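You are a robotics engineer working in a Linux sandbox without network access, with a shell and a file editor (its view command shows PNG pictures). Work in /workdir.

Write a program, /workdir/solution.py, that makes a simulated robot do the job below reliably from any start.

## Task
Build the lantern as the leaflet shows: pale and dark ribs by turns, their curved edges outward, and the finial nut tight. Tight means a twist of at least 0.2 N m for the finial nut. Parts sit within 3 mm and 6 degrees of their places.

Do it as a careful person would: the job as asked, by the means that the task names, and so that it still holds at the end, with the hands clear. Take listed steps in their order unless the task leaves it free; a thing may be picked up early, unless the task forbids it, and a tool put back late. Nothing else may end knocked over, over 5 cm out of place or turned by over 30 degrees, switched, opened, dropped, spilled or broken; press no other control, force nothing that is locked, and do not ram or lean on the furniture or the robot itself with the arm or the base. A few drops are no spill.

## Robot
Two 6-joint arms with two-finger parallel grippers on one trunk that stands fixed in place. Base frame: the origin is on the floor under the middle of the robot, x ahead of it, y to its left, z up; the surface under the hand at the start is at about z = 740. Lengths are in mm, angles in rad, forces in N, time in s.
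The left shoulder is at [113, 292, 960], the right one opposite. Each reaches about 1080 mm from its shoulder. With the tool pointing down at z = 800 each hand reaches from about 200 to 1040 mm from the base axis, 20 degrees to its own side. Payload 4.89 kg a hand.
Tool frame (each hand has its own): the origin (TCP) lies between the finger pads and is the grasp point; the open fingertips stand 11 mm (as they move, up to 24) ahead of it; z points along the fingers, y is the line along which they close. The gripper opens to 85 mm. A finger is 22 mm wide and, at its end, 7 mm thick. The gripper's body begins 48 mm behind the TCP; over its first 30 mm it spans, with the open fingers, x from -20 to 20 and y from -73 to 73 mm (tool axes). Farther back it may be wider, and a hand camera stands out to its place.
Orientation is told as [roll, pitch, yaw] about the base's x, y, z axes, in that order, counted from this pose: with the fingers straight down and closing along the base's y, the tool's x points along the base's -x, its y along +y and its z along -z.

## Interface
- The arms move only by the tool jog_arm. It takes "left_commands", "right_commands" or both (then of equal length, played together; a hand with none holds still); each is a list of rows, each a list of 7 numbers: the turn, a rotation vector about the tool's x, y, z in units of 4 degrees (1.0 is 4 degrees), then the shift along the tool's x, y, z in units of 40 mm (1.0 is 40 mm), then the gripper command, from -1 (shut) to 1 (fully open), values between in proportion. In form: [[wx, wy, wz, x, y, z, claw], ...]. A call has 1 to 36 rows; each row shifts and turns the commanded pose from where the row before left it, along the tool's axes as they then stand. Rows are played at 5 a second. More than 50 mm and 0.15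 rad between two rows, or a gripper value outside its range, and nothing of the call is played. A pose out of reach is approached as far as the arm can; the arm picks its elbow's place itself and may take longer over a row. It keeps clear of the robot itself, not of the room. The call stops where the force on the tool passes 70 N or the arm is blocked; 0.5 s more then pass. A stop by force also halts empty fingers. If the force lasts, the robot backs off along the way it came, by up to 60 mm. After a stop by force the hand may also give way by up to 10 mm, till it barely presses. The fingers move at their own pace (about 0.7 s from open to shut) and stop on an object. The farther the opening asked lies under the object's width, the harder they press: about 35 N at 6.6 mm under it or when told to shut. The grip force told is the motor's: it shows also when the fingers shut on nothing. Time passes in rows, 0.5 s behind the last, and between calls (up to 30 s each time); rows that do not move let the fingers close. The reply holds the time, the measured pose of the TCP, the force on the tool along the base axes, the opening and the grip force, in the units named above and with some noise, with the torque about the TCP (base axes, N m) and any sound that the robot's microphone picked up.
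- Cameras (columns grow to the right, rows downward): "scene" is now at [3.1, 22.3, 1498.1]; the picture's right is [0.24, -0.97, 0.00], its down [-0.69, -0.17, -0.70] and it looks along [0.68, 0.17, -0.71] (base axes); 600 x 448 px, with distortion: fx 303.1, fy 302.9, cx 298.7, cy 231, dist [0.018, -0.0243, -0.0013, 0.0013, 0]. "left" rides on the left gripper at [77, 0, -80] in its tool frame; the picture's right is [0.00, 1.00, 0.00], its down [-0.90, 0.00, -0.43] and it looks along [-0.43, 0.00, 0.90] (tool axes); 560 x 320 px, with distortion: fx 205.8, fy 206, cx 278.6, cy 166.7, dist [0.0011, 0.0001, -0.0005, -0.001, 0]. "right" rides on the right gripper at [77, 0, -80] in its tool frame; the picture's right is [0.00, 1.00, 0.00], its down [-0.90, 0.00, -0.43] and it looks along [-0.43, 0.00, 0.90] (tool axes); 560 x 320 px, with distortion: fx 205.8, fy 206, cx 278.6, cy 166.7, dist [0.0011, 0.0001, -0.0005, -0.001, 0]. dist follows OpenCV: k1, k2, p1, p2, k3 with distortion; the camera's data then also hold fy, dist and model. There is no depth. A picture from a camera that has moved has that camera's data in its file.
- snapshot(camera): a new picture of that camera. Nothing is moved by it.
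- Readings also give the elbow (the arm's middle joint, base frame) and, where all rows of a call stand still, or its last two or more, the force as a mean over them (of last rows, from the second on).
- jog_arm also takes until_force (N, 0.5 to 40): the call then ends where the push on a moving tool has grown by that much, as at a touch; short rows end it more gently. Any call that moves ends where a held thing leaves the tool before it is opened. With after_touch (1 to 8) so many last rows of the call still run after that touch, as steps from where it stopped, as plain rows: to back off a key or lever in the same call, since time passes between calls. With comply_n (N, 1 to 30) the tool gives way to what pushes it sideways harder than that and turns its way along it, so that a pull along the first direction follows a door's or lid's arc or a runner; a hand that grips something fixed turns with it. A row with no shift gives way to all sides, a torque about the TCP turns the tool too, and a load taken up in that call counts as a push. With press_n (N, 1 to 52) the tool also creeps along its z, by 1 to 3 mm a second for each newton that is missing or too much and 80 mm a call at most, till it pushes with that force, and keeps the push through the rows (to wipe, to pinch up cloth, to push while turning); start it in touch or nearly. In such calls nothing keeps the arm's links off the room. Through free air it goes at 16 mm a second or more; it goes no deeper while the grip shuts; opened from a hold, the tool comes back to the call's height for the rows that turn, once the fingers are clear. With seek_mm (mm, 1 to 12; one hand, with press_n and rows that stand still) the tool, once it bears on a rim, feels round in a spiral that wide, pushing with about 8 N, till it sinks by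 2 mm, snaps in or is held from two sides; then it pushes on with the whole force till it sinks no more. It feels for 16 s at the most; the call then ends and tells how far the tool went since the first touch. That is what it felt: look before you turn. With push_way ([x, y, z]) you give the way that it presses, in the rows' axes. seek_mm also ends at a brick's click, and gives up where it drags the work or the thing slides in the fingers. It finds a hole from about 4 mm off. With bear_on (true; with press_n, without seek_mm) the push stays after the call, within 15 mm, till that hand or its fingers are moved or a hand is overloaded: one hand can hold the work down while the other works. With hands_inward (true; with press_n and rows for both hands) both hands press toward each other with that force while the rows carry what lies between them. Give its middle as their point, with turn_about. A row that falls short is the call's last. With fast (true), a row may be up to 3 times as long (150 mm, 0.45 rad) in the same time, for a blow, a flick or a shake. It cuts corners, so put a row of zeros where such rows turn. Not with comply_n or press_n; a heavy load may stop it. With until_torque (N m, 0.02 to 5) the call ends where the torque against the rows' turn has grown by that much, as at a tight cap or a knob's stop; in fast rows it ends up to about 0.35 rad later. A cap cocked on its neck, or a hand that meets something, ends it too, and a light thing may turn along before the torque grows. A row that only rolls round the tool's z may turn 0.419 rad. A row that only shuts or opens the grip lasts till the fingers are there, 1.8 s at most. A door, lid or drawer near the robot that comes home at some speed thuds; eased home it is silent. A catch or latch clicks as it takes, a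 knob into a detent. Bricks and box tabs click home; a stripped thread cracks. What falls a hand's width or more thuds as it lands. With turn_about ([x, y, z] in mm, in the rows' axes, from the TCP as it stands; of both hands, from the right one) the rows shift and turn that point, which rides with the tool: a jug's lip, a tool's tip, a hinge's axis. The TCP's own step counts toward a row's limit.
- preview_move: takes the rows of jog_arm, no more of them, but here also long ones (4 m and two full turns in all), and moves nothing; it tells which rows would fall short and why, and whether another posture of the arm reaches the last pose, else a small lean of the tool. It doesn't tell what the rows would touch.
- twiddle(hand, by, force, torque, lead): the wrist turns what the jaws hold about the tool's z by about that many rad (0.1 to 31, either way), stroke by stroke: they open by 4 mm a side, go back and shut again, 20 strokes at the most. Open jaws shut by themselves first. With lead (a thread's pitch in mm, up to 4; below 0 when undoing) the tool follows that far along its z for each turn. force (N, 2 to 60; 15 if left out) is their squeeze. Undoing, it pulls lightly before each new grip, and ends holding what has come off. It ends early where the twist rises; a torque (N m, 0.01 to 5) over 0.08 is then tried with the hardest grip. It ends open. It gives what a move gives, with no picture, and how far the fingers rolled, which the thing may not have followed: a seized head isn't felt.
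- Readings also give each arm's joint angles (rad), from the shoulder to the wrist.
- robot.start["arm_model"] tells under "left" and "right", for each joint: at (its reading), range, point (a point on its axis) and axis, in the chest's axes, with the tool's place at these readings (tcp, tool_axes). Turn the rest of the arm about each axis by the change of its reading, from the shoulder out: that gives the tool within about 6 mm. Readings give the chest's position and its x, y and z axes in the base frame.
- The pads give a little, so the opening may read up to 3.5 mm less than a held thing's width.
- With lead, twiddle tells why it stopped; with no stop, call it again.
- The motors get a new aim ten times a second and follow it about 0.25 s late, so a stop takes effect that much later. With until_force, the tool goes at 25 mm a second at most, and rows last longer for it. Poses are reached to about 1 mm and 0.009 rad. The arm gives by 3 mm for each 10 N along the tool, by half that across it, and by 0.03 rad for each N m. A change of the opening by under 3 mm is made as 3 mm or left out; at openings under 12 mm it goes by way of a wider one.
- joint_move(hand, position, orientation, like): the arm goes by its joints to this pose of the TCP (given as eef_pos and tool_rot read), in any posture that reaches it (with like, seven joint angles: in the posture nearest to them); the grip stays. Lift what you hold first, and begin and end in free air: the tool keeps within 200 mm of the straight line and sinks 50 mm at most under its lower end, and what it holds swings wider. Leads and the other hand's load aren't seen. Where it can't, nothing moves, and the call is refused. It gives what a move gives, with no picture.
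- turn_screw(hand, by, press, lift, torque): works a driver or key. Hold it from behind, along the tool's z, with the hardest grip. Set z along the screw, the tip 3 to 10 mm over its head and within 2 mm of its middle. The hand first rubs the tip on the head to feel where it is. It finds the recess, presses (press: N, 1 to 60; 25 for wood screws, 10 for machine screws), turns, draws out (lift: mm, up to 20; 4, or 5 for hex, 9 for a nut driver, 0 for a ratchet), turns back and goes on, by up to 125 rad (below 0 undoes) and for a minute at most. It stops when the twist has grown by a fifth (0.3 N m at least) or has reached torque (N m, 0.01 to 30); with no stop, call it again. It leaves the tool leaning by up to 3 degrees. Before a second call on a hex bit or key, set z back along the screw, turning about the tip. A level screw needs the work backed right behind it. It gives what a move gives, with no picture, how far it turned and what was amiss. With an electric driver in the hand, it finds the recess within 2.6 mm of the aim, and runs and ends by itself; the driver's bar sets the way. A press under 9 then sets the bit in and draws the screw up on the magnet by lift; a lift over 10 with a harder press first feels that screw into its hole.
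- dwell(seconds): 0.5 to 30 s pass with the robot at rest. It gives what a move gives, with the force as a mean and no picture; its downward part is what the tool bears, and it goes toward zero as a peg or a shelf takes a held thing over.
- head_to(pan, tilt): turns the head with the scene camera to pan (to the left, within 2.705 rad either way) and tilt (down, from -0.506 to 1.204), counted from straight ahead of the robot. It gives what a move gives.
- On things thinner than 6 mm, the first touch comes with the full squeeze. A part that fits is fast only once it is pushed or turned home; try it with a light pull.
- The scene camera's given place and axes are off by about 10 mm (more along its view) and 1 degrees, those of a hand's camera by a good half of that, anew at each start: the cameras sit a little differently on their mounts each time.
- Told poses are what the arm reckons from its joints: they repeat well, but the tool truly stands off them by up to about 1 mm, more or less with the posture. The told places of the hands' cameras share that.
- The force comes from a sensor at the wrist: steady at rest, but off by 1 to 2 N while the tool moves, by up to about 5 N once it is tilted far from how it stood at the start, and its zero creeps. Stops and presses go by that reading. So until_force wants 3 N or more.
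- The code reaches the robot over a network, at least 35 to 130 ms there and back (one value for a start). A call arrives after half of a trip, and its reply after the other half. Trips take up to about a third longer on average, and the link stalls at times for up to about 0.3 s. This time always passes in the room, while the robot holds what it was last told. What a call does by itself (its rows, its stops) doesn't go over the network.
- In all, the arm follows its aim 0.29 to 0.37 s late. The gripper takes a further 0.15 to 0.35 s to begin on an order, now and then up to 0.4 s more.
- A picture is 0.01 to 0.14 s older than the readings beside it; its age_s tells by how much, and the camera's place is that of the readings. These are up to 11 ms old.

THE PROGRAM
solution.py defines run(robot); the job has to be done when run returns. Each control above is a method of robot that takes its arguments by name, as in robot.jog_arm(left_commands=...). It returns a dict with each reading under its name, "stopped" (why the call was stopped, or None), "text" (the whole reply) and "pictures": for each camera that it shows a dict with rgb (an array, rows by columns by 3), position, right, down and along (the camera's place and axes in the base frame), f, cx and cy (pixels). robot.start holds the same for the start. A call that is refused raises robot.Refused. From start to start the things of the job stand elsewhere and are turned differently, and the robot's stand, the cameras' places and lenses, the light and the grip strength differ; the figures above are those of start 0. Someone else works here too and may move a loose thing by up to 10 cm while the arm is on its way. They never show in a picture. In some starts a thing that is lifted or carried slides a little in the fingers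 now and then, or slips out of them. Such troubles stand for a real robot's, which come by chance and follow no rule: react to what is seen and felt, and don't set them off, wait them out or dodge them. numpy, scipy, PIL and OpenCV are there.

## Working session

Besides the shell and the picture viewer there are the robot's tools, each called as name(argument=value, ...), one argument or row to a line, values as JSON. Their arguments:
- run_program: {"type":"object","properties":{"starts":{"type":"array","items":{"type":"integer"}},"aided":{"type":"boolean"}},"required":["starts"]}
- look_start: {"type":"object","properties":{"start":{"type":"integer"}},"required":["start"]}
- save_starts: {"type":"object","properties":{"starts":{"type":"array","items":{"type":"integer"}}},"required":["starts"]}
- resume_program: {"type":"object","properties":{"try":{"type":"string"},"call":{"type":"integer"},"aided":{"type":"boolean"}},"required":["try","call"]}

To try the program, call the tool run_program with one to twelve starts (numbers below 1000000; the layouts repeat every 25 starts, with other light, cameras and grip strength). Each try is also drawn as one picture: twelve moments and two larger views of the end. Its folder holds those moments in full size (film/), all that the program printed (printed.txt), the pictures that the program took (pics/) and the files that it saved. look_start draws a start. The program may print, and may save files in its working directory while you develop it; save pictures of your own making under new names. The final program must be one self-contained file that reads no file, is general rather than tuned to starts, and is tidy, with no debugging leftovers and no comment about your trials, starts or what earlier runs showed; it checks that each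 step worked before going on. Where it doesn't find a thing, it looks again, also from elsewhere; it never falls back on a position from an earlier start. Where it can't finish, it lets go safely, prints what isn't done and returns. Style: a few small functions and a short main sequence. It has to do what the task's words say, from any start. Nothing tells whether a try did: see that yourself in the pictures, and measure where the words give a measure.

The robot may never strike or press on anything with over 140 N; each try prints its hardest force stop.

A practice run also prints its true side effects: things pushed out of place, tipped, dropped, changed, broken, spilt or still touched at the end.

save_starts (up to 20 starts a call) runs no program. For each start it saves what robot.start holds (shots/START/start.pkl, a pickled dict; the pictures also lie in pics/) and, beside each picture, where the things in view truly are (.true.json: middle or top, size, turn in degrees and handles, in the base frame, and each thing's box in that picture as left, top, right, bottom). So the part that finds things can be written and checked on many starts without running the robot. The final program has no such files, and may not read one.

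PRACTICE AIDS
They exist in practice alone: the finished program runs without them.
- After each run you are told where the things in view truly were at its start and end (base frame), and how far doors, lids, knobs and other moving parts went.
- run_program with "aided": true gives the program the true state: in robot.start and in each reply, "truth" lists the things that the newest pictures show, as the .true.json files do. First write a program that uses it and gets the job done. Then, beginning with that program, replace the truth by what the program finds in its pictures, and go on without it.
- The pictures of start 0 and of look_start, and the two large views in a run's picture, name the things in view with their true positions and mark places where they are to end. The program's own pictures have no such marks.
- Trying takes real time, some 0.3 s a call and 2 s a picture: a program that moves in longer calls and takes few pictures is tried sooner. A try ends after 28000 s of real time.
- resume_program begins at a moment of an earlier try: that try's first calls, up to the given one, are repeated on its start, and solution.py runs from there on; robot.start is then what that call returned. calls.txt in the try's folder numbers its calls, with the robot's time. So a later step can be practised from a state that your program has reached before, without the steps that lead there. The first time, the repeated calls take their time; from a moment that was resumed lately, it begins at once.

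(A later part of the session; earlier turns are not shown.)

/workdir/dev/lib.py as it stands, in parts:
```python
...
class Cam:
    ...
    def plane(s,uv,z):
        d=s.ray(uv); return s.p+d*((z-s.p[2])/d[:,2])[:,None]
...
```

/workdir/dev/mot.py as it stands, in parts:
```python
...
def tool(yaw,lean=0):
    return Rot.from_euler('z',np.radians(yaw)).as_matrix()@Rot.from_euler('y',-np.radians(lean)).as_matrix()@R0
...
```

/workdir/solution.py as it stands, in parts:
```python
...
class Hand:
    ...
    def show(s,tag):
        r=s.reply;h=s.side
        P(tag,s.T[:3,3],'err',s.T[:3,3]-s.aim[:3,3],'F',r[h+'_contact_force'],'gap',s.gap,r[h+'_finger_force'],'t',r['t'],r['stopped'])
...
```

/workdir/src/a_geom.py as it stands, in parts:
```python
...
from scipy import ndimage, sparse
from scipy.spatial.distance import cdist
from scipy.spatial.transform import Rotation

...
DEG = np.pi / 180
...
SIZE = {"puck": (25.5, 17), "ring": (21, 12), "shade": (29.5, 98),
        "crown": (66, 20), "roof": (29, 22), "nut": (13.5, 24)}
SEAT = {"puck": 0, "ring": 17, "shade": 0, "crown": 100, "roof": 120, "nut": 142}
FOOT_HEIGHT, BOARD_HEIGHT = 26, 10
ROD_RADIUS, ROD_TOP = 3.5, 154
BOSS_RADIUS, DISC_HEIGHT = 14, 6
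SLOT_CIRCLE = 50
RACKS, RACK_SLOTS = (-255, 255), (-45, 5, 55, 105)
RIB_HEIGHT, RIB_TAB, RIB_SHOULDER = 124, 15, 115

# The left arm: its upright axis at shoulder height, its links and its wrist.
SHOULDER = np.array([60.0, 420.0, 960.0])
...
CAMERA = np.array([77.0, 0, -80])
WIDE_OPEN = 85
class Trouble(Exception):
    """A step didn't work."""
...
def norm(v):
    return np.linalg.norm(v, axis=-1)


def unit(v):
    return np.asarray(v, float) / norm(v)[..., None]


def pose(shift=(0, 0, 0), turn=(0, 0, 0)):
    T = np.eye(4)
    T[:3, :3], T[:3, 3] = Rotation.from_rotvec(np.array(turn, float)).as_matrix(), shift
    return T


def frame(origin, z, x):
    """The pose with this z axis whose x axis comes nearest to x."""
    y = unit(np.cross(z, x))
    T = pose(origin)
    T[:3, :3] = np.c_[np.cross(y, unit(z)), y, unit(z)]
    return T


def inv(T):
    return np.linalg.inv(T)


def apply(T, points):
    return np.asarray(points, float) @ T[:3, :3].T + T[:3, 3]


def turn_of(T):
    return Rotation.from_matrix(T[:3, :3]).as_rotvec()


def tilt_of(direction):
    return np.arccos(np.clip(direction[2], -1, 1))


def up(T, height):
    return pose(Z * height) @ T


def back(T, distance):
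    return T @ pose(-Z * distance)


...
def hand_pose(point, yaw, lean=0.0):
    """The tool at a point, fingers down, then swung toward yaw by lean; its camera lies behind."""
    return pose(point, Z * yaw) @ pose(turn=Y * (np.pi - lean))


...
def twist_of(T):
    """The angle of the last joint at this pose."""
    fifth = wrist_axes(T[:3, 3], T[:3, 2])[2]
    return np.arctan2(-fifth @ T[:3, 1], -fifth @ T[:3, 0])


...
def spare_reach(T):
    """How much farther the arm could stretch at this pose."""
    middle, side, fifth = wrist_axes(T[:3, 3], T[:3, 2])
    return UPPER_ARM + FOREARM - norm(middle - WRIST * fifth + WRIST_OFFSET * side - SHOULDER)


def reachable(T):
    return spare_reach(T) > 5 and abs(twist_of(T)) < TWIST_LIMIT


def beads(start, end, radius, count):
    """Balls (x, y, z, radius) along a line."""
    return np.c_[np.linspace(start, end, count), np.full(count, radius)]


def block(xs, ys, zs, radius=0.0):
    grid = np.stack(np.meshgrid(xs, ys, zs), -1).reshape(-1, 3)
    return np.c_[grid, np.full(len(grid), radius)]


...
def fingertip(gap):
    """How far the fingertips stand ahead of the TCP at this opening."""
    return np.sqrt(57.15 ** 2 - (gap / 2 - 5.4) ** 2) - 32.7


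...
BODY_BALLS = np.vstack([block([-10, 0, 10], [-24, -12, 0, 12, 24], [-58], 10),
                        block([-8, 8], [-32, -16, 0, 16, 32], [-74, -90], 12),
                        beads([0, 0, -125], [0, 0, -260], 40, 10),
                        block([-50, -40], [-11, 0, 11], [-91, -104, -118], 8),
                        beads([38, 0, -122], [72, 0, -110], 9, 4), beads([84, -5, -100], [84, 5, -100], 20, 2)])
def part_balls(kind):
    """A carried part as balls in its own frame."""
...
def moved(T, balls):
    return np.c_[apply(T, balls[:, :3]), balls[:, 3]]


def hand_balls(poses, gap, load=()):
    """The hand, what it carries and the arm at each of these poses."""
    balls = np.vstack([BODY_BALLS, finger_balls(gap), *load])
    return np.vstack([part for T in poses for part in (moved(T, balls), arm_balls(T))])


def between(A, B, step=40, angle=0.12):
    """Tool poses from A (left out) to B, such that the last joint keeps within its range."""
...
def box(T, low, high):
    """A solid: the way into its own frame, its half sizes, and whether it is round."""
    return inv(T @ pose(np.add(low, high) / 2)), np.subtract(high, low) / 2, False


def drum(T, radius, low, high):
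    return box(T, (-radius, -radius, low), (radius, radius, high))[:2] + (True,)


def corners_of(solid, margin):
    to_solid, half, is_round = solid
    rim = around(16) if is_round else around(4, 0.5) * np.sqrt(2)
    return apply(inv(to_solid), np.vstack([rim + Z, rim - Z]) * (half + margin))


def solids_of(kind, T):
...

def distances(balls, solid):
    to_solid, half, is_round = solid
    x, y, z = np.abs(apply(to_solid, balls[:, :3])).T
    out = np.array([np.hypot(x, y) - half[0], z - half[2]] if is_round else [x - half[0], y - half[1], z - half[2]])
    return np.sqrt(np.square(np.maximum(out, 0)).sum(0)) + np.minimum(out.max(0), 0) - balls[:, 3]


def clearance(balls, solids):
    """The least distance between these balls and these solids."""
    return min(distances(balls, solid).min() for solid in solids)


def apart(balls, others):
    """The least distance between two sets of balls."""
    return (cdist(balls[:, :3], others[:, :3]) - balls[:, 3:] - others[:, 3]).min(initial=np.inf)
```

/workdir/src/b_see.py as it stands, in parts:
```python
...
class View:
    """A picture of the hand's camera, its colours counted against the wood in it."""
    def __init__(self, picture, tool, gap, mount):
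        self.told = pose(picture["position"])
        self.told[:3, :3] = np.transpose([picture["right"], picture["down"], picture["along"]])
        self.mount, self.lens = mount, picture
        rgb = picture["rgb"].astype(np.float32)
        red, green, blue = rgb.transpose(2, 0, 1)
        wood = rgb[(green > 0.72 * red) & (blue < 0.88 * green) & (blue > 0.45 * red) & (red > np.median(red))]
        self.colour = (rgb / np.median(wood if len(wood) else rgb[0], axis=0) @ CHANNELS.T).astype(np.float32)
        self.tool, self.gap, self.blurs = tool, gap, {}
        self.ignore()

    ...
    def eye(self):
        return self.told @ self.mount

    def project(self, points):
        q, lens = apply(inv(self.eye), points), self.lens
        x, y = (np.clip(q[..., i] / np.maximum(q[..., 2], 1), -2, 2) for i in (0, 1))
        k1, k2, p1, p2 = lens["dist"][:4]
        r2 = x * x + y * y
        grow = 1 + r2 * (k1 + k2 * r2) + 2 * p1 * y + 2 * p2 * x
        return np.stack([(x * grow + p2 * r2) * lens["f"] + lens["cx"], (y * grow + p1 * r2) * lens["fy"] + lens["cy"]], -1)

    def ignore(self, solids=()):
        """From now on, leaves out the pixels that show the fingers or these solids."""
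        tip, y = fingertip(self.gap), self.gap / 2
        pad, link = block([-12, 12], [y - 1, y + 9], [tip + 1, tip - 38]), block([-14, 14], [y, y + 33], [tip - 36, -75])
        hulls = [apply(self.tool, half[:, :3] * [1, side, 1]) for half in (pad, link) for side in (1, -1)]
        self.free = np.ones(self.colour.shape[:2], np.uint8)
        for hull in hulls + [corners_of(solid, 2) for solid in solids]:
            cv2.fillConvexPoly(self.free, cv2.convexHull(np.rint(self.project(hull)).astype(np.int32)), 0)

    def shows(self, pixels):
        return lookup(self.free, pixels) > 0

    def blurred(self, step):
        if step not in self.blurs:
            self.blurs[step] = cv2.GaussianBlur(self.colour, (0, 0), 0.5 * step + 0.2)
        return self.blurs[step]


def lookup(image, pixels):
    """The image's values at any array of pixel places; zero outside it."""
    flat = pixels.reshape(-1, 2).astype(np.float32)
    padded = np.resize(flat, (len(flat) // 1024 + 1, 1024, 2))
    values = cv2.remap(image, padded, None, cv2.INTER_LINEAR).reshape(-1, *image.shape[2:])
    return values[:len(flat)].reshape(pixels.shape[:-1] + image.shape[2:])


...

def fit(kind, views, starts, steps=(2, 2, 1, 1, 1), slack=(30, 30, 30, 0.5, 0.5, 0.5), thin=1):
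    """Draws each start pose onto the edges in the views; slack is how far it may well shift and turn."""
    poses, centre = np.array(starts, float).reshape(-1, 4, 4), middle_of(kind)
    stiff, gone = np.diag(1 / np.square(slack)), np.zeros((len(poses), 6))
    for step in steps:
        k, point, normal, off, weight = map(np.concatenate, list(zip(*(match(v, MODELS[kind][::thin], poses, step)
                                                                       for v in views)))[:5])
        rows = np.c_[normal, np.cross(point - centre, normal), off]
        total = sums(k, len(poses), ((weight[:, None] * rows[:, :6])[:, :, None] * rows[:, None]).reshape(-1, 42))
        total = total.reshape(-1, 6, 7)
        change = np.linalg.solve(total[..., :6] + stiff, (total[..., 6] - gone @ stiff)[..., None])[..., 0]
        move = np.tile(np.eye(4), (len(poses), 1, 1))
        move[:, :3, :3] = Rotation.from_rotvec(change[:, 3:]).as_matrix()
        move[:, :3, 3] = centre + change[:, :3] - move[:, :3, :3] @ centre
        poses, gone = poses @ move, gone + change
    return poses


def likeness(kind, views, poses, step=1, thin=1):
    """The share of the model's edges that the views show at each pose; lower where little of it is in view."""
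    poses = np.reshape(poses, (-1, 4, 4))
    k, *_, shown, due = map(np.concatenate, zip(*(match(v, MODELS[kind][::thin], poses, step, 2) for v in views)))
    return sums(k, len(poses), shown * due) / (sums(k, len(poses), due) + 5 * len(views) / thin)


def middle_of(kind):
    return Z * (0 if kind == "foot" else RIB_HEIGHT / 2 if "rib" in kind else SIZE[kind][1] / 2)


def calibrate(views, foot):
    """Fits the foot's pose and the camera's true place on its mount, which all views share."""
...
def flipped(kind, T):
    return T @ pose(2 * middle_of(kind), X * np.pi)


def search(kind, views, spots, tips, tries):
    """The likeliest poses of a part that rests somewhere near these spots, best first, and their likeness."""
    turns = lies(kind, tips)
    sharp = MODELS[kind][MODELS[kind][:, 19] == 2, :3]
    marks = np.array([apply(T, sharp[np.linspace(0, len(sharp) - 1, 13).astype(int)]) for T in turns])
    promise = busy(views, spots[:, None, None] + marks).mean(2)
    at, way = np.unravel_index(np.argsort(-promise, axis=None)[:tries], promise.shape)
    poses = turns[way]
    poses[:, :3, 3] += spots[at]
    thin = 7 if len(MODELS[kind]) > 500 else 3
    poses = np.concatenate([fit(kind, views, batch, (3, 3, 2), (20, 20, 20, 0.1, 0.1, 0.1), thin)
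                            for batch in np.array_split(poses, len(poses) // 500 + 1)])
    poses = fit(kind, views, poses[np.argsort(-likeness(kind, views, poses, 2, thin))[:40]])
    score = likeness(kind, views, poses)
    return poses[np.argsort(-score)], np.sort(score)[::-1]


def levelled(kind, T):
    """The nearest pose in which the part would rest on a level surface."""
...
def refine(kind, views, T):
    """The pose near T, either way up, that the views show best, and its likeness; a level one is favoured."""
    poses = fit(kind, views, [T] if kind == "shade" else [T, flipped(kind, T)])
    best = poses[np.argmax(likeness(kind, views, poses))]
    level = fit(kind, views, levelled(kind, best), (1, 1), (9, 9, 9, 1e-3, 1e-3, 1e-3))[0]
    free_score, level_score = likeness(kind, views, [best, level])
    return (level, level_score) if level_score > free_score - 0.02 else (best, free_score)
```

```bash
cd /workdir; cat dev/t1.py | tail -60; cat dev/s4.py dev/s5.py; grep -n -i -E "twiddle|stopped" runs/010_start15/printed.txt | tail -12 | cut -c1-400
```

```text
    W['fix']=[drum(F,66,-26,0),drum(F,3.5,0,154),box(B,(-272,-60,-26),(-244,130,-10)),box(B,(244,-60,-26),(272,130,-10))]
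    def do(k,lean,height):
        P=place_of(tr[k]); del W[k]; S=sum(W.values(),[])
        def score(y):
            G,w=grasp(k,y,lean,height); T=P@G
            if not reachable(T) or not reachable(pose(Z*40)@T): return -99
            return min(clearance(np.vstack([moved(pose(Z*d)@T,np.vstack([BODY_BALLS,finger_balls(min(85,w+18))])),arm_balls(pose(Z*d)@T)]),S) for d in (0,30,60))
        ys=np.arange(-180,180,10)*DEG; sc=[min(score(y),20)-abs(y+.5) for y in ys]; y=ys[np.argmax(sc)]
        G,w=grasp(k,y,lean,height); print('==',k,y/DEG,max(sc))
        T=P@G; H.claw=min(85,w+18)/42.5-1
        H.via(pose(Z*50)@T); H.snap(k+' pre'); H.go(T,step=10,until_force=8); H.show('down'); H.snap(k+' at')
        H.grip(0); H.snap(k+' closed'); G=inv(P)@H.T
        H.go(pose(Z*40)@H.aim); H.show('lift'); H.snap(k+' lifted')
        yaw=-45*DEG-y
        if k=='crown': print('crown yaw',tr[k]['yaw']); yaw=(np.round((tr[k]['yaw']*DEG+yaw)/(np.pi/4))*np.pi/4)-tr[k]['yaw']*DEG
        at=lambda z: F@pose(Z*z,Z*yaw)@G
        H.via(at(158),1060 if k=='shade' else 1020); H.settle(at(158),inv(G)[:3,3]); H.snap(k+' hover')
        if k=='nut': return at
        ok=H.go(pose(-Z*14)@H.aim,step=3,until_force=4); H.show('enter')
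        if not ok: ok=H.go(pose(-Z*8)@H.aim,step=3,until_force=5); H.show('enter2')
        if not ok:
            H.play([H.aim]*3,press_n=8,seek_mm=5,push_way=list(map(float,-H.T[2,:3]))); H.show('seek')
        H.snap(k+' entered')
        d=H.T[2,3]-at(SEAT[k])[2,3]
        if k in('shade','crown'):
            H.go(pose(-Z*(d-{'shade':33,'crown':12}[k]))@H.aim,step=10,until_force=8); H.snap(k+' near'); d=H.T[2,3]-at(SEAT[k])[2,3]
        H.go(pose(-Z*(d+4))@H.aim,step=10,until_force=8); H.show('seat %.1f'%(H.T[2,3]-at(SEAT[k])[2,3])); H.snap(k+' seat')
        H.grip(min(85,w+14)); H.go(H.aim@pose([0,0,-50]),pose(Z*50)@H.aim@pose([0,0,-70])); H.snap(k+' done'); thing(H,k)
    def rib(i,a):
        t=ribs[i]; P=place_of(t)@pose([RIBX,0,0]); print('== rib',t['name'],t['centre'],a)
        flip=abs(a)<10
        for lean in (0,10,15,20,25):
            G=hand_pose([0,0,97],0 if flip else np.pi,lean*DEG*(1 if flip else -1))@pose([0,0,-24.3])
            if reachable(pose(Z*25)@P@G): break
        T=P@G; H.claw=24/42.5-1; print('lean',lean,twist_of(T))
        H.via(H.high(T,T[2,3]+45),1020); H.snap('rib pre'); H.go(pose(Z*32)@T,T,step=10,until_force=8); H.show('down')
        H.grip(0); H.snap('rib closed'); G=inv(P)@H.T
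        H.go(pose(Z*22)@H.aim,step=8); H.show('lift'); H.snap('rib lifted')
        at=lambda z,r=50: F@pose(turn=Z*a*DEG)@pose([r,0,z])@G
        H.go(H.high(H.aim,1060),H.high(at(3),1060),at(40,56),at(3)); H.settle(at(3),inv(G)[:3,3]); H.snap('rib hover')
        ok=H.go(pose(-Z*22)@H.aim,step=3,until_force=5); H.show('in %.1f'%(H.T[2,3]-at(-15)[2,3]))
        if H.T[2,3]-at(-15)[2,3]>5:
            H.play([H.aim]*3,press_n=8,seek_mm=4,push_way=list(map(float,-H.T[2,:3]))); H.show('seek %.1f'%(H.T[2,3]-at(-15)[2,3]))
        H.snap('rib seat'); H.grip(20); H.go(pose(Z*60)@H.aim); H.snap('rib done')
        for t in H.truth:
            if 'rib' in t['name'] and norm(np.array(t['centre'][:2])-F[:2,3])<100: print('   TRUE',t['name'],t['centre'],t['yaw'],t['tilt'],t['foot_top_z'])
        del W[i]
    do('puck',40*DEG,2); do('ring',40*DEG,2); do('shade',33*DEG,70)
    order=sorted(range(8),key=lambda i:('dark' in ribs[i]['name'],ribs[i]['centre'][0]))
    for i,a in zip(order,[90,180,0,-90,45,135,-135,-45]):
        rib(i,a)
    W['fix'].append(drum(F,72,0,120)); H.via(hand_pose([728,290,1000],-.8)); H.snap('ribs'); H.via(hand_pose([728,290,1000],.8)); H.snap('ribs')
    do('crown',0,8); do('roof',0,1.5)
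    at=do('nut',0,2)
    H.go(pose(-Z*14)@H.aim,step=3,until_force=4); H.show('nut touch')
    for i in range(4):
        H.read(robot.twiddle(hand='left',by=31,force=15,torque=0.3,lead=1.25)); H.show('twiddle'); H.snap('nut'); thing(H,'nut')
        if H.reply['stopped']: break
    H.aim=H.T.copy(); H.grip(50); H.go(pose(Z*80)@H.aim); H.snap('end')
RIBX=-3.5
from see import *
from collections import defaultdict
G=defaultdict(list); C=defaultdict(list)
spots={'puck':[('top',18,17),('gold',9.5,17),('hole',1,17),('side',25.5,8)],'ring':[('top',8.5,12),('led',14.7,12),('hole',1,12),('side',21,7)],'shade':[('rim',28.3,98),('in',15,98),('side',29.5,60),('sidelow',29.5,15)],
'crown':[('top',30,6),('boss',9,20),('hole',1,20),('bside',14,13),('side',66,3)],'roof':[('cone',19,14),('side',29,4)],'nut':[('top',5,23),('side',13.3,12)]}
def col(v,p): 
    uv=v.project(p); ok=v.shows(uv); return list(lookup(v.colour,uv)[ok]@np.linalg.inv(CHANNELS).T)
for d in SETS:
    L,F=calibrated(d); dz=F[2,3]-776; V=[e['v'] for e in L[1:]]
    for k in list(SIZE)+['foot','rib']:
        if k=='rib':
            items=[(t['name'],pose([*t['centre'][:2],751+dz],Z*t['yaw']*DEG)@pose([-3.5,0,0])) for t in L[2]['truth'] if 'rib' in t['name']]
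        elif k=='foot': items=[('foot',F)]
        else:
            t=true(L,k)
            if t['tilt']>0: continue
            items=[(k,pose([*t['centre'][:2],t['foot_top_z'][0]+dz],Z*t['yaw']*DEG))]
        for name,P in items:
            P=fit(name,V,P,slack=(3,3,1e-3,1e-5,1e-5,.1) if k!='rib' else (3,3,1e-3,.02,.02,.02))[0]
            for v in V:
                _,p,n,off,w,sh,due=match(v,MODELS[name],P[None],1,3)
                for a,b,o,ww,s_ in zip(p,n,off,w,sh):
                    if k=='rib': G[(k,round(a[0]/4)*4,round(a[2]/25)*25)].append((b[0],b[2],o,ww,s_)); continue
                    r=np.hypot(*a[:2]); key=(k,round(r,1),round(a[2],0)) if not(k in('foot','crown') and 40<r<60) else (k,'slot',round(r/6)*6)
                    if k in('foot','shade') and 0<a[2]<(150 if k=='foot' else 97): key=(k,round(r,1),'mid')
                    G[key].append((b[:2]@a[:2]/r,b[2],o,ww,s_))
                e=apply(inv(P),v.eye[:3,3]); u=unit(e*[1,1,0])
                for tag,r,z in spots.get(k,[]):
                    if 'side' in tag and e[2]/norm(e)>.85: continue
                    C[(k,tag)]+=col(v,apply(P,[u*r+Z*z]))
                if k=='rib' and abs(unit(e)[1])>.4: C[(name,'face')]+=col(v,apply(P,[[-7,3*np.sign(e[1]),90]]))
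                if k=='rib' and unit(e)[0]<-.4: C[(name,'edge')]+=col(v,apply(P,[[-14,0,90]]))
                if k=='foot': C[(k,'top')]+=col(v,apply(P,[[0,30,0]])); C[(k,'slot')]+=col(v,apply(P,[[0,50,0]])); C[(k,'board')]+=col(v,apply(P,[[100,60,-26]]));C[(k,'table')]+=col(v,apply(P,[[60,-125,-36]]))
for key in sorted(G,key=str):
    a=np.array(G[key]); w=a[:,3]
    if len(a)<400 or key[0]=='rib' and len(a)<2500: continue
    x=np.linalg.solve(a[:,:2].T*w@a[:,:2]+np.eye(2)*w.sum()*.01,a[:,:2].T*w@a[:,2]); print(*key,x,'%.2f'%a[:,4].mean(),end=' | ')
print()
for key in C: a=np.array(C[key]); print(*key,np.median(a,0),'ch',np.median(a@CHANNELS.T,0),'+-',np.subtract(*np.percentile(a@CHANNELS.T,[84,16],axis=0))/2)
from see import *
rows={k:[] for k in ['foot']+list(SIZE)}
for d in SETS:
    L=load(d); t0=time.time(); t=true(L,'foot')
    P,sc=search('foot',[L[0]['v']],block(np.arange(400,1100,20),np.arange(-200,800,20),[756])[:,:3],[0],600)
    far=norm(P[:,:2,3]-t['centre'][:2])>20
    rows['foot'].append([norm(P[0,:2,3]-t['centre'][:2]),sc[0],sc[far].max(initial=0),time.time()-t0])
    L,F=calibrated(d); B=F@pose(-Z*26); V=[e['v'] for e in L[1:6]]
    known=[drum(F,66,-26,0),drum(F,4,0,154)]+[box(B,(s*255-13,-65,0),(s*255+13,125,16)) for s in(1,-1)]+[solids_of('rib',B@pose([s*255,n,1],Z*np.pi*(s<0)))[0] for s in(1,-1) for n in(-45,5,55,105)]
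    for v in V: v.ignore(known)
    spots=apply(B,block(np.arange(-400,401,20),np.arange(-140,301,20),[-5])[:,:3])
    for k in SIZE:
        t=true(L,k); t0=time.time()
        P,sc=search(k,V,spots,[0] if t['tilt']<45 else [90],400); c=np.array([apply(p,middle_of(k)) for p in P]); far=norm(c-t['centre'])>8
        rows[k].append([norm(c[0]-t['centre']),sc[0],sc[far].max(initial=0),time.time()-t0])
for k in rows:
    r=np.array(rows[k]); print(k,'time %.1f'%r[:,3].mean()); print('  err',r[:,0].round(0)); print('  top',r[:,1]); print('  2nd',r[:,2])
203:   NOTE stopped in row 5 (left hand): the force on the tool changed by as much as was asked; the commanded pose now lies on the row's line, as far along as the tool got
204:in 12.7 [764.5 255.4 894.1] err [0. 0. 0.] F [1.1, 0.6, 0.6] M [-0.07, 0.18, 0.02] gap 6.0 21.8 t 280.7 stopped in row 5 (left hand): the force on the tool changed by as much as was asked; the commanded pose now lies on the row's line, as far along as the tool got
206:   NOTE stopped in row 3 (left hand): it sank and bears again, or is held from two sides; the commanded pose is now the measured one
207:seek 0.0 [764.9 255.2 881.4] err [0. 0. 0.] F [0.4, 0.1, 2.1] M [-0.02, 0.08, 0.01] gap 6.0 21.8 t 284.2 stopped in row 3 (left hand): it sank and bears again, or is held from two sides; the commanded pose is now the measured one
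235:   NOTE stopped in row 2 (left hand): the force on the tool changed by as much as was asked; the commanded pose now lies on the row's line, as far along as the tool got
236:seat -0.2 [729.  290.  908.1] err [0. 0. 0.] F [0.3, -0.1, 0.8] M [-0.05, 0.15, 0.04] gap 28.0 22.7 t 317.6 stopped in row 2 (left hand): the force on the tool changed by as much as was asked; the commanded pose now lies on the row's line, as far along as the tool got
268:   NOTE stopped in row 5 (left hand): the force on the tool changed by as much as was asked; the commanded pose now lies on the row's line, as far along as the tool got
269:nut touch [728.9 289.5 951.1] err [0. 0. 0.] F [0.8, -0.1, 0.7] M [0.01, 0.16, 0.03] gap 26.8 22.6 t 364.6 stopped in row 5 (left hand): the force on the tool changed by as much as was asked; the commanded pose now lies on the row's line, as far along as the tool got
272:twiddle [728.9 290.4 947.6] err [ 0.   0.9 -3.5] F [0.8, 0.2, 0.5] M [-0.01, 0.12, 0.01] gap 41.2 0.0 t 430.6 None
277:twiddle [728.5 290.3 945.1] err [-0.4  0.8 -6. ] F [0.0, 0.6, 0.4] M [-0.07, 0.02, 0.03] gap 41.2 0.1 t 495.1 None
282:   NOTE stopped: the twist at the wrist rose to the torque asked for
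283:twiddle [728.6 290.5 943. ] err [-0.3  1.  -8.1] F [0.4, 0.0, -0.5] M [0.01, 0.09, 0.03] gap 40.8 0.1 t 545.8 the twist at the wrist rose to the torque asked for
```

```bash
cd /workdir; python3 - <<'E'
import re
def sub(f,a,b):
    s=open(f).read(); assert s.count(a)==1,(f,a,s.count(a)); open(f,'w').write(s.replace(a,b))
g='src/a_geom.py'
sub(g,'''def apart(balls, others):
    """The least distance between two sets of balls."""
    return (cdist(balls[:, :3], others[:, :3]) - balls[:, 3:] - others[:, 3]).min(initial=np.inf)
''','')
sub(g,'from scipy.spatial.distance import cdist\n','')
sub(g,'''def distances(balls, solid):''','''def finger_solids(T, gap):
    tip, y = fingertip(gap), gap / 2
    return [box(T @ pose(turn=Z * turn), low, high) for turn in (0, np.pi)
            for low, high in (((-11, y, tip - 38), (11, y + 8, tip)), ((-13, y + 1, -75), (13, y + 32, tip - 37)))]


def hand_solids(T, gap):
    return finger_solids(T, gap) + [box(T, (-20, -62, -100), (20, 62, -48)), drum(T, 42, -290, -85),
                                    box(T, (-58, -25, -130), (104, 25, -80))]


def distances(balls, solid):''')
sub(g,'''RIB_HEIGHT, RIB_TAB, RIB_SHOULDER = 124, 15, 115
''','''RIB_HEIGHT, RIB_TAB, RIB_SHOULDER, RIB_THICKNESS = 124, 15, 115, 6
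THREAD_DEPTH, THREAD_PITCH, NUT_TWIST = 7, 1.25, 0.3
STEPS = ["puck", "ring", "shade"] + 4 * ["pale rib"] + 4 * ["dark rib"] + ["crown", "roof", "nut"]
''')
s=open(g).read().rstrip()+'\n'; open(g,'w').write(s)
b='src/b_see.py'
sub(b,'''        tip, y = fingertip(self.gap), self.gap / 2
        pad, link = block([-12, 12], [y - 1, y + 9], [tip + 1, tip - 38]), block([-14, 14], [y, y + 33], [tip - 36, -75])
        hulls = [apply(self.tool, half[:, :3] * [1, side, 1]) for half in (pad, link) for side in (1, -1)]
        self.free = np.ones(self.colour.shape[:2], np.uint8)
        for hull in hulls + [corners_of(solid, 2) for solid in solids]:
            cv2.fillConvexPoly(self.free, cv2.convexHull(np.rint(self.project(hull)).astype(np.int32)), 0)
''','''        self.free = np.ones(self.colour.shape[:2], np.uint8)
        for solid in [*self.fingers, *solids]:
            corners = np.rint(self.project(corners_of(solid, 1.2))).astype(np.int32)
            cv2.fillConvexPoly(self.free, cv2.convexHull(corners), 0)
''')
sub(b,'self.tool, self.gap, self.blurs = tool, gap, {}','self.fingers, self.blurs = finger_solids(tool, gap), {}')
sub(b,'''def fit(kind, views, starts, steps=(2, 2, 1, 1, 1), slack=(30, 30, 30, 0.5, 0.5, 0.5), thin=1):
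    """Draws each start pose onto the edges in the views; slack is how far it may well shift and turn."""
    poses, centre = np.array(starts, float).reshape(-1, 4, 4), middle_of(kind)
    stiff, gone = np.diag(1 / np.square(slack)), np.zeros((len(poses), 6))
''','''def fit(kind, views, starts, steps=(2, 2, 1, 1, 1), slack=(30, 30, 30, 0.5, 0.5, 0.5), thin=1, axes=np.eye(3)):
    """Draws each start pose onto the edges in the views; slack is how far it may well shift and turn on the axes."""
    poses, centre = np.array(starts, float).reshape(-1, 4, 4), middle_of(kind)
    scaled = np.kron(np.eye(2), axes) / slack
    stiff, gone = scaled @ scaled.T, np.zeros((len(poses), 6))
''')
E
cat > src/c_bench.py <<'E'


# ---------------------------------------------------------------- what is where

class Part:
    """A part, where it was last seen or put, and the views that show it there (none if it may have moved)."""

    def __init__(self, kind, T, views=()):
        self.kind, self.pose, self.views = kind, T, list(views)
        self.tight = kind != "nut"
        self.mounted = False

    @property
    def middle(self):
        return apply(self.pose, middle_of(self.kind))


class Bench:
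    """The kit's board (x along it, y away from the robot, z = 0 on its top) and all that is on and around it."""

    GRID = np.moveaxis(np.mgrid[-500:521:10, -100:471:10, -BOARD_HEIGHT:271:10], 0, -1)

    def __init__(self, board):
        self.board, self.foot, self.parts, self.right_hand = board, up(board, FOOT_HEIGHT), [], []
        self.flats = [box(board, (-900, -900, -200), (900, 900, -BOARD_HEIGHT)),
                      box(board, (-340, -105, -BOARD_HEIGHT), (340, 175, 0))]
        self.fittings = [box(board, (u - 13, -65, 0), (u + 13, 125, 16)) for u in RACKS]
        self.fittings += [box(board @ pose(turn=Z * a * DEG), (66, -10, 0), (74, 10, 16)) for a in (45, 135, 225, 315)]
        self.to_clutter = np.full(self.GRID.shape[:3], 999.0)

    def surfaces(self):
        return self.flats + [drum(self.foot, 66, -FOOT_HEIGHT, 0)]

    def things(self, but=None):
        parts = [solid for part in self.parts if part is not but for solid in solids_of(part.kind, part.pose)]
        return [drum(self.foot, ROD_RADIUS, 0, ROD_TOP)] + self.fittings + parts + self.right_hand

    def room(self, balls, things):
        """How far these balls are from these things and from the clutter."""
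        cells = (apply(inv(self.board), balls[:, :3]) - self.GRID[0, 0, 0]) / 10
        clutter = ndimage.map_coordinates(self.to_clutter, cells.T, order=0, cval=999) - balls[:, 3]
        return min(clearance(balls, things), clutter.min())

    def carve(self, views):
        """Maps the clutter on the table: columns in which no view sees through to bare wood."""
        wood = seen = False
        for view in views:
            view.ignore(self.things())
            light, green, blue = view.blurred(1).transpose(2, 0, 1)
            bare = ndimage.binary_erosion((light > 0.45) & (abs(green) < 0.2) & (abs(blue) < 0.25)) * view.free
            pixels = view.project(apply(self.board, self.GRID))
            wood, seen = wood | (lookup(bare, pixels) > 0), seen | view.shows(pixels[:, :, :1])
        ground = np.c_[apply(self.board, self.GRID[:, :, 0].reshape(-1, 3)), np.full(seen.size, 20)]
        known = np.min([distances(ground, solid) for solid in self.flats[1:] + self.things()], 0) < 0
        filled = np.logical_and.accumulate(~wood & seen & ~known.reshape(seen.shape), 2)
        if filled.any():
            self.to_clutter = ndimage.distance_transform_edt(~filled, 10) - 10

    def hide_others(self, part, views):
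        """Has the views ignore what stands between them and the part."""
        for view in views:
            way = unit((view.eye[:3, 3] - part.middle) * [1, 1, 0.3])
            view.ignore([solid for solid in self.things(part) if (inv(solid[0])[:3, 3] - part.middle) @ way > 0])

    def spots(self, spread=1):
        """Points on the table, the board and the lantern."""
        points = apply(self.board, block(np.arange(-400 * spread, 401 * spread, 20), np.arange(-140, 341, 20), [-4])[:, :3])
        crowned = any(part.mounted for part in self.parts if part.kind == "crown")
        on_lantern = norm((points - self.foot[:3, 3])[:, :2]) < 66
        points[on_lantern, 2] = self.foot[2, 3] + crowned * (SEAT["crown"] + DISC_HEIGHT)
        return points

    def free_spots(self, part):
        """Places on the board where the part could be set down, the roomiest first."""
        radius = 66 if "rib" in part.kind else SIZE[part.kind][0]
        points = apply(self.board, block(np.arange(-200, 201, 25), np.arange(-90 + radius, 161 - radius, 25), [0])[:, :3])
        balls = np.c_[points + Z * 15, np.full(len(points), radius)]
        room = np.min([distances(balls, solid) for solid in self.surfaces()[2:] + self.things(part)], 0)
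        order = np.argsort(norm(points - SHOULDER) / 10 - np.minimum(room, 50))
        return points[order[room[order] > 10]]

    def seats(self, part):
        """The poses that the part may take in the lantern."""
        turns = [self.foot @ pose(turn=Z * k * np.pi / 4) for k in range(8)]
        if "rib" not in part.kind:
            seats = [up(T, SEAT[part.kind]) for T in turns]
            return seats + [flipped(part.kind, T) for T in seats if part.kind == "shade"]
        slots = [T @ pose([SLOT_CIRCLE, 0, -RIB_TAB]) for T in turns[part.kind == "pale rib"::2]]
        return [T for T in slots if not any(same_place(other.kind, other.pose, T, 9) for other in self.parts
                                            if other is not part and "rib" in other.kind)]

    def seated(self, part):
        return part.tight and any(same_place(part.kind, part.pose, T, 3) for T in self.seats(part))

    def depth(self, kind, T):
        """How far a part at this pose is down in its slot or on the rod."""
        off_axis, height = norm((T - self.foot)[:2, 3]), apply(T, middle_of(kind))[2] - middle_of(kind)[2] - self.foot[2, 3]
        if "rib" in kind:
            return RIB_TAB * (off_axis < 66)
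        return ROD_TOP - height if off_axis < SIZE[kind][0] else 0


def same_place(kind, A, B, within):
    """Whether two poses of a part differ by less than so many mm, and twice as many degrees."""
    D = inv(A) @ B
    turn = norm(turn_of(D)) if "rib" in kind else tilt_of(D[:3, 2])
    return norm(apply(D, middle_of(kind)) - middle_of(kind)) < within and turn < 2 * within * DEG


# ---------------------------------------------------------------- planning grips

Grip = namedtuple("Grip", "pose width cost")  # The pose is the tool's in the part's frame.
APPROACH, LIFT, HOVER, SLIDE = 60, 45, 26, 20
LEANS = np.arange(-50, 51, 10) * DEG
FINGERTIP_HEIGHTS = {"puck": (2, 6), "ring": (2, 5), "shade": (70,), "crown": (8, 11), "roof": (1.5, 3), "nut": (2, 6)}


def grips_at(floor, width, cost, leans=LEANS, corner=9):
    """Grips that close along the y of the frame floor, with the pads' lowest corner in its xy plane."""
    for lean in leans:
        x = corner * np.clip(lean / 0.45, -1, 1)
        tips = hand_pose(Z * (11 - abs(x)) * abs(np.sin(lean)), 0, lean)
        yield Grip(floor @ tips @ pose([-x, 0, -fingertip(width)]), width, cost)


def rib_grips():
    floors = [(frame([0, 0, 97], Z, X), RIB_THICKNESS, 0), (frame([0, 0, 27], -Z, X), RIB_THICKNESS, 4)]
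    for side in (1, -1):
        floors += [(frame([3.5 - side * 2, 0, z], X * side, Z), RIB_THICKNESS, 8) for z in (25, 62, 85, 105)]
        for z in (30, 50, 65, 82, 97):
            belly = 21 - 10 * ((z - 65) / 50) ** 2
            floors.append((frame([(belly - 14) / 2, -1.7 * side, z], Y * side, Z), belly + 14, 8 + abs(z - 70) / 5))
    for floor, width, cost in floors:
        for turn in (0, np.pi):
            yield from grips_at(floor @ pose(turn=Z * turn), width, cost, corner=9 * (width > RIB_THICKNESS))


def round_grips(kind):
    width = 2 * (BOSS_RADIUS if kind == "crown" else SIZE[kind][0])
    heights = FINGERTIP_HEIGHTS[kind]
    for turn in np.arange(24) * 15 * DEG:
        spin = pose(turn=Z * turn)
        for cost, height in enumerate(heights):
            yield from grips_at(up(spin, height), width, 5 * cost, corner=4 if kind == "nut" else 9)
        if kind != "crown":
            yield from grips_at(flipped(kind, spin) @ pose(Z * heights[0]), width, 0, LEANS if kind == "shade" else LEANS[1::2])
            for along in (Z, -Z):
                yield from grips_at(spin @ frame(middle_of(kind) - 8 * X, X, along), width, 5, [0])


@lru_cache(None)
def grips_of(kind):
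    return list(rib_grips() if "rib" in kind else round_grips(kind))


def holds_of(kind):
    """Grips for the right hand, which is level while it holds the part upright."""
    if "rib" in kind:
        return [Grip(frame([3.5 - side * 11, 0, 22], X * side, -Z), RIB_THICKNESS, 0) for side in (1, -1)]
    radius, height = SIZE[kind]
    if kind == "shade":
        return [Grip(frame(Z * (49 - end * 35) - way * 8, way, -Z * end), 2 * radius, 0) for way in around(8) for end in (1, -1)]
    return [Grip(frame(middle_of(kind) - way * 17, way, np.cross(way, Z * side)), height, 0)
            for way in around(24) for side in (1, -1) if kind != "crown"]


def release_gap(grip):
    return min(grip.width + 14, WIDE_OPEN)


def strain(T):
    """What speaks against a tool pose: leaning, and a last joint near its limit."""
    return tilt_of(-T[:3, 2]) / (4 * DEG) + twist_of(T) ** 2


def in_reach(T, rise):
    return tilt_of(-T[:3, 2]) < 56 * DEG and all(map(reachable, (T, back(T, APPROACH), up(T, rise))))


def room_for(bench, things, T, width, opening, rise):
    """The room that the hand has at T, coming open along its fingers and leaving shut upward, or the other way round."""
    if clearance(moved(T, BODY_BALLS), things[:1]) < 0:
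        return -1
    balls = np.vstack([hand_balls([back(T, d) for d in (0, 15, 35, APPROACH)], opening),
                       hand_balls([up(T, h) for h in np.linspace(0, rise, 2 + int(rise / 35))], width)])
    return bench.room(balls, things) if clearance(balls, bench.surfaces()) > -0.3 else -1


def rise_for(bench, kind, T):
    return max(LIFT, bench.depth(kind, T) + HOVER)


def picks(bench, part, at, grips):
    """Those of the grips that can take the part from this pose, with the opening to come with, the best first."""
    found, things, rise = [], bench.things(part), rise_for(bench, part.kind, at)
    for cost, _, grip in sorted((grip.cost + strain(at @ grip.pose), i, grip) for i, grip in enumerate(grips)):
        while found and found[0][0] <= cost:
            yield found.pop(0)[1:]
        T = at @ grip.pose
        for spare, extra in ((20, 0), (9, 10)) if in_reach(T, rise) else ():
            opening = min(grip.width + spare, WIDE_OPEN)
            room = room_for(bench, things, T, grip.width, opening, rise)
            if room > 1.5 and clearance(hand_balls([T], opening), solids_of(part.kind, at)) > 0.5:
                found.append((cost + extra + max(0, 14 - room), grip, opening))
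                found.sort(key=lambda entry: entry[0])
                break
    yield from (entry[1:] for entry in found)


def best_place(bench, part, grip, targets):
    """Of these places for the part, one where the hand can put it with this grip, or None."""
    things = bench.things(part)
    effort = lambda target: strain(target @ grip.pose) + norm(target[:2, 3] - part.pose[:2, 3]) / 20
    for target in sorted(targets, key=effort):
        T, rise = target @ grip.pose, bench.depth(part.kind, target) + HOVER
        if in_reach(T, rise) and room_for(bench, things, T, grip.width, release_gap(grip), rise) > 2.5:
            return target
    return None


def plan_carry(bench, part, at, grips, targets):
    """The best grip and opening that get the part from this pose to one of the targets, and that target."""
    clears_rod = lambda grip: clearance(moved(targets[0] @ grip.pose, BODY_BALLS), bench.things()[:1]) > 2.5
    for grip, opening in picks(bench, part, at, grips if part.kind == "shade" or "rib" in part.kind else list(filter(clears_rod, grips))):
        target = best_place(bench, part, grip, targets)
        if target is not None:
            return grip, opening, target
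    return None


def plan_seating(bench, part, at, grips):
    if part.kind == "nut":
        grips = [grip for grip in grips if tilt_of(-grip.pose[:3, 2]) < DEG and tilt_of(at[:3, 2]) < 4 * DEG]
    return plan_carry(bench, part, at, grips, bench.seats(part))


def plan_regrip(bench, part, grips):
    """A plan that stands the part on the board, at a spot from which it can be seated."""
    for spot in bench.free_spots(part)[:8] if "rib" not in part.kind else ():
        if plan_seating(bench, part, pose(spot), grips_of(part.kind)):
            shift = pose(spot - bench.foot[:3, 3] - Z * SEAT[part.kind])
            return plan_carry(bench, part, part.pose, grips, [shift @ T for T in bench.seats(part)])
    return None


def vise_poses(bench):
    """The right hand level over the board, at each roll that its wrist allows."""
    point = apply(bench.board, [140, 30, 260])
    level = frame(point, (point - SHOULDER * [1, -1, 1]) * [1, 1, 0], -Z)
    return [level @ pose(turn=Z * roll * DEG) for roll in range(-135, 136, 15)]


def plan_handover(bench, part, grips):
    """A grip and opening for the left hand, and the grip and pose in which the right hand takes the part over."""
    meetings = [(hold, R, R @ inv(hold.pose)) for hold in holds_of(part.kind) for R in vise_poses(bench)]
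    for grip, opening in picks(bench, part, part.pose, grips):
        for hold, R, place in sorted(meetings, key=lambda meeting: strain(meeting[2] @ grip.pose))[:12]:
            T = place @ grip.pose
            other = hand_solids(R, release_gap(hold)) + hand_solids(back(R, 40), release_gap(hold))
            if in_reach(T, 0) and clearance(hand_balls([T, back(T, 30)], release_gap(grip)), other) > 2:
                return grip, opening, hold, R
    return None


# ---------------------------------------------------------------- planning paths and views

def lifted(T, height):
    """The pose raised to this height, and drawn in as far as the arm needs."""
    T = up(T, max(0, height - T[2, 3]))
    while spare_reach(T) < 10:
        T = pose(5 * unit((SHOULDER - T[:3, 3]) * [1, 1, 0])) @ T
    return T


def detours(bench, A, B):
    """Ways from A to B: straight, round the lantern, then ever higher."""
    yield [B]
    low = max(A[2, 3], B[2, 3])
    for height in low + np.array([0, 25, 50, 85, 125, 175, 230]):
        a, b = lifted(A, height), lifted(B, height)
        yield [a, b, B]
        steps = between(a, b)
        middle = steps[len(steps) // 2]
        corners = [np.r_[bench.foot[:2, 3] + radius * way[:2], height] for radius in (125, 170) for way in around(12)]
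        length = lambda corner: norm(corner - a[:3, 3]) + norm(corner - b[:3, 3])
        for corner in sorted(corners, key=length)[:8] if height < low + 30 else ():
            yield [a, pose(corner - middle[:3, 3]) @ middle, b, B]


def clear_path(bench, A, B, gap, part=None, load=()):
    """The first of the detours that keeps the hand and its load well clear of everything."""
    things = bench.things(part) + bench.surfaces()
    room = lambda T: bench.room(hand_balls([T], gap, load), things)
    near_a, near_b = room(A) - 2, room(B) - 2
    for margin in (14, 5):
        need = lambda T: min(margin, near_a + 0.1 * norm((T - A)[:3, 3]), near_b + 0.1 * norm((T - B)[:3, 3]))
        for path in detours(bench, A, B):
            poses = [T for ends in zip([A] + path, path) for T in between(*ends, 12, 0.08)]
            if all(spare_reach(T) > 2 and room(T) > need(T) for first in range(5) for T in poses[first::5]):
                return path
    raise Trouble("there is no clear way for the hand")


def viewpoint(target, yaw, slant, distance):
    """The tool pose from which the camera has the target in the part of its picture that the fingers leave free."""
    camera = target - distance * hand_pose(target, yaw, slant)[:3, 2]
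    return hand_pose(camera, yaw, slant - 12 * DEG) @ pose(-CAMERA)


def close_viewpoint(bench, part, now, taken):
    """A free pose with a clear sight of the part, from another side than the views already taken."""
    options, things = [], bench.things(part)[1:]
    for yaw in np.arange(12) * 30 * DEG:
        for slant, distance in ((25, 250), (40, 260), (50, 300), (12, 300), (30, 330)):
            T = viewpoint(part.middle, yaw, slant * DEG, distance)
            way = unit(apply(T, CAMERA) - part.middle)
            if reachable(T):
                alike = max([way @ unit(view.eye[:3, 3] - part.middle) - 0.75 for view in taken] + [0])
                hidden = -clearance(beads(part.middle + way * 20, part.middle + way * 200, 15, 12), things)
                options.append((abs(twist_of(T) - twist_of(now)) + 25 * alike + distance / 50 + max(0, hidden) / 3, T))
    for _, T in sorted(options, key=lambda option: option[0]):
        if bench.room(hand_balls([T], WIDE_OPEN), bench.things()) > 25:
            return T
    raise Trouble("there is no place to look at it from")
E
cat > src/d_hand.py <<'E'


# ---------------------------------------------------------------- the hands

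class Hand:
    """One arm, with the part that it holds and its grip on it. The right arm mirrors the left."""

    def __init__(self, robot, side):
        self.robot, self.side = robot, side
        self.mirror = np.diag([1.0, 1 if side == "left" else -1, 1, 1])
        self.mount = np.eye(4)
        self.part = self.grip = None
        self.read(robot.start)
        self.aim, self.opening = self.tool, WIDE_OPEN

    def read(self, reply):
        reading = lambda name: reply[f"{self.side}_{name}"]
        turn = Rotation.from_euler("xyz", reading("tool_rot")).as_rotvec()
        self.reply, self.tool = reply, pose(reading("eef_pos"), turn) @ pose(turn=Y * np.pi)
        self.gap, self.squeeze, self.stop = reading("finger_gap"), reading("finger_force"), reply.get("stopped") or ""

    def call(self, control, **arguments):
        try:
            self.read(getattr(self.robot, control)(**arguments))
        except self.robot.Refused as refusal:
            self.aim = self.tool
            raise Trouble(f"{control} was refused: {refusal}")
        if self.stop or control == "twiddle":
            self.aim = self.tool
        if self.part:
            self.part.pose = self.tool @ inv(self.grip.pose)
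            if "left the tool" in self.stop or self.gap < self.grip.width - 3.5:
                self.part = None
                raise Trouble("it slipped out of the fingers")

    def mirrored(self, T):
        return self.mirror @ T @ self.mirror

    def play(self, poses, **options):
        """Runs through poses that lie close together. Tells whether nothing stopped it."""
        for first in range(0, len(poses), 36):
            rows = []
            for T in poses[first:first + 36]:
                step, self.aim = inv(self.aim) @ T, T
                rows.append(np.r_[turn_of(step) / (4 * DEG), step[:3, 3] / 40, 2 * self.opening / WIDE_OPEN - 1].tolist())
            self.call("jog_arm", **{f"{self.side}_commands": rows}, **options)
            if self.stop:
                return False
        return True

    def line(self, A, B, step):
        return [self.mirrored(T) for T in between(self.mirrored(A), self.mirrored(B), step)]

    def go(self, *path, step=40):
        """Moves through free air, resting a moment at each corner."""
        goal = path[-1]
        miss = lambda: norm((self.tool - goal)[:3, 3]) + 100 * norm(turn_of(inv(goal) @ self.tool))
        free = self.play([T for A, B in zip((self.aim,) + path, path) for T in self.line(A, B, step) + [B]])
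        if free and miss() > 5:
            free = self.play([goal] * 4)
        if free and miss() > 5:
            self.aim = self.tool
            free = self.feel(goal, 15)
        if not free or miss() > 7:
            self.aim = self.tool
            raise Trouble(f"the {self.side} hand was held up")

    def feel(self, T, force, step=4):
        """Moves slowly toward T until it touches something. Tells whether it got there freely."""
        return self.play(self.line(self.aim, T, step), until_force=force)

    def settle(self, T, point):
        """Corrects the aim until this point of the tool's frame is, seen from above, where T puts it."""
        for _ in range(4):
            error = (apply(T, point) - apply(self.tool, point)) * [1, 1, 0]
            if not 0.45 < norm(error) < 3:
                break
            self.play([pose(0.8 * error) @ self.aim])

    def seek(self):
        """Feels round for a hole under the held part and pushes it in."""
        self.play([self.aim] * 3, press_n=8, seek_mm=4, push_way=(-self.tool[2, :3]).tolist())
        self.aim = self.tool

    def open(self, gap):
        self.part, self.opening = None, gap
        self.play([self.aim])

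    def shut_on(self, part, grip):
        """Grips the part. The pads centre it between them; the rest of the hand's error stays in the grip."""
        error = inv(part.pose @ grip.pose) @ self.tool
        self.grip, self.opening, part.views = grip, 0, []
        self.play([self.aim])
        for _ in range(3):
            if self.squeeze < 10:
                self.play([self.aim] * 2)
        if abs(self.gap - grip.width) > 3.5:
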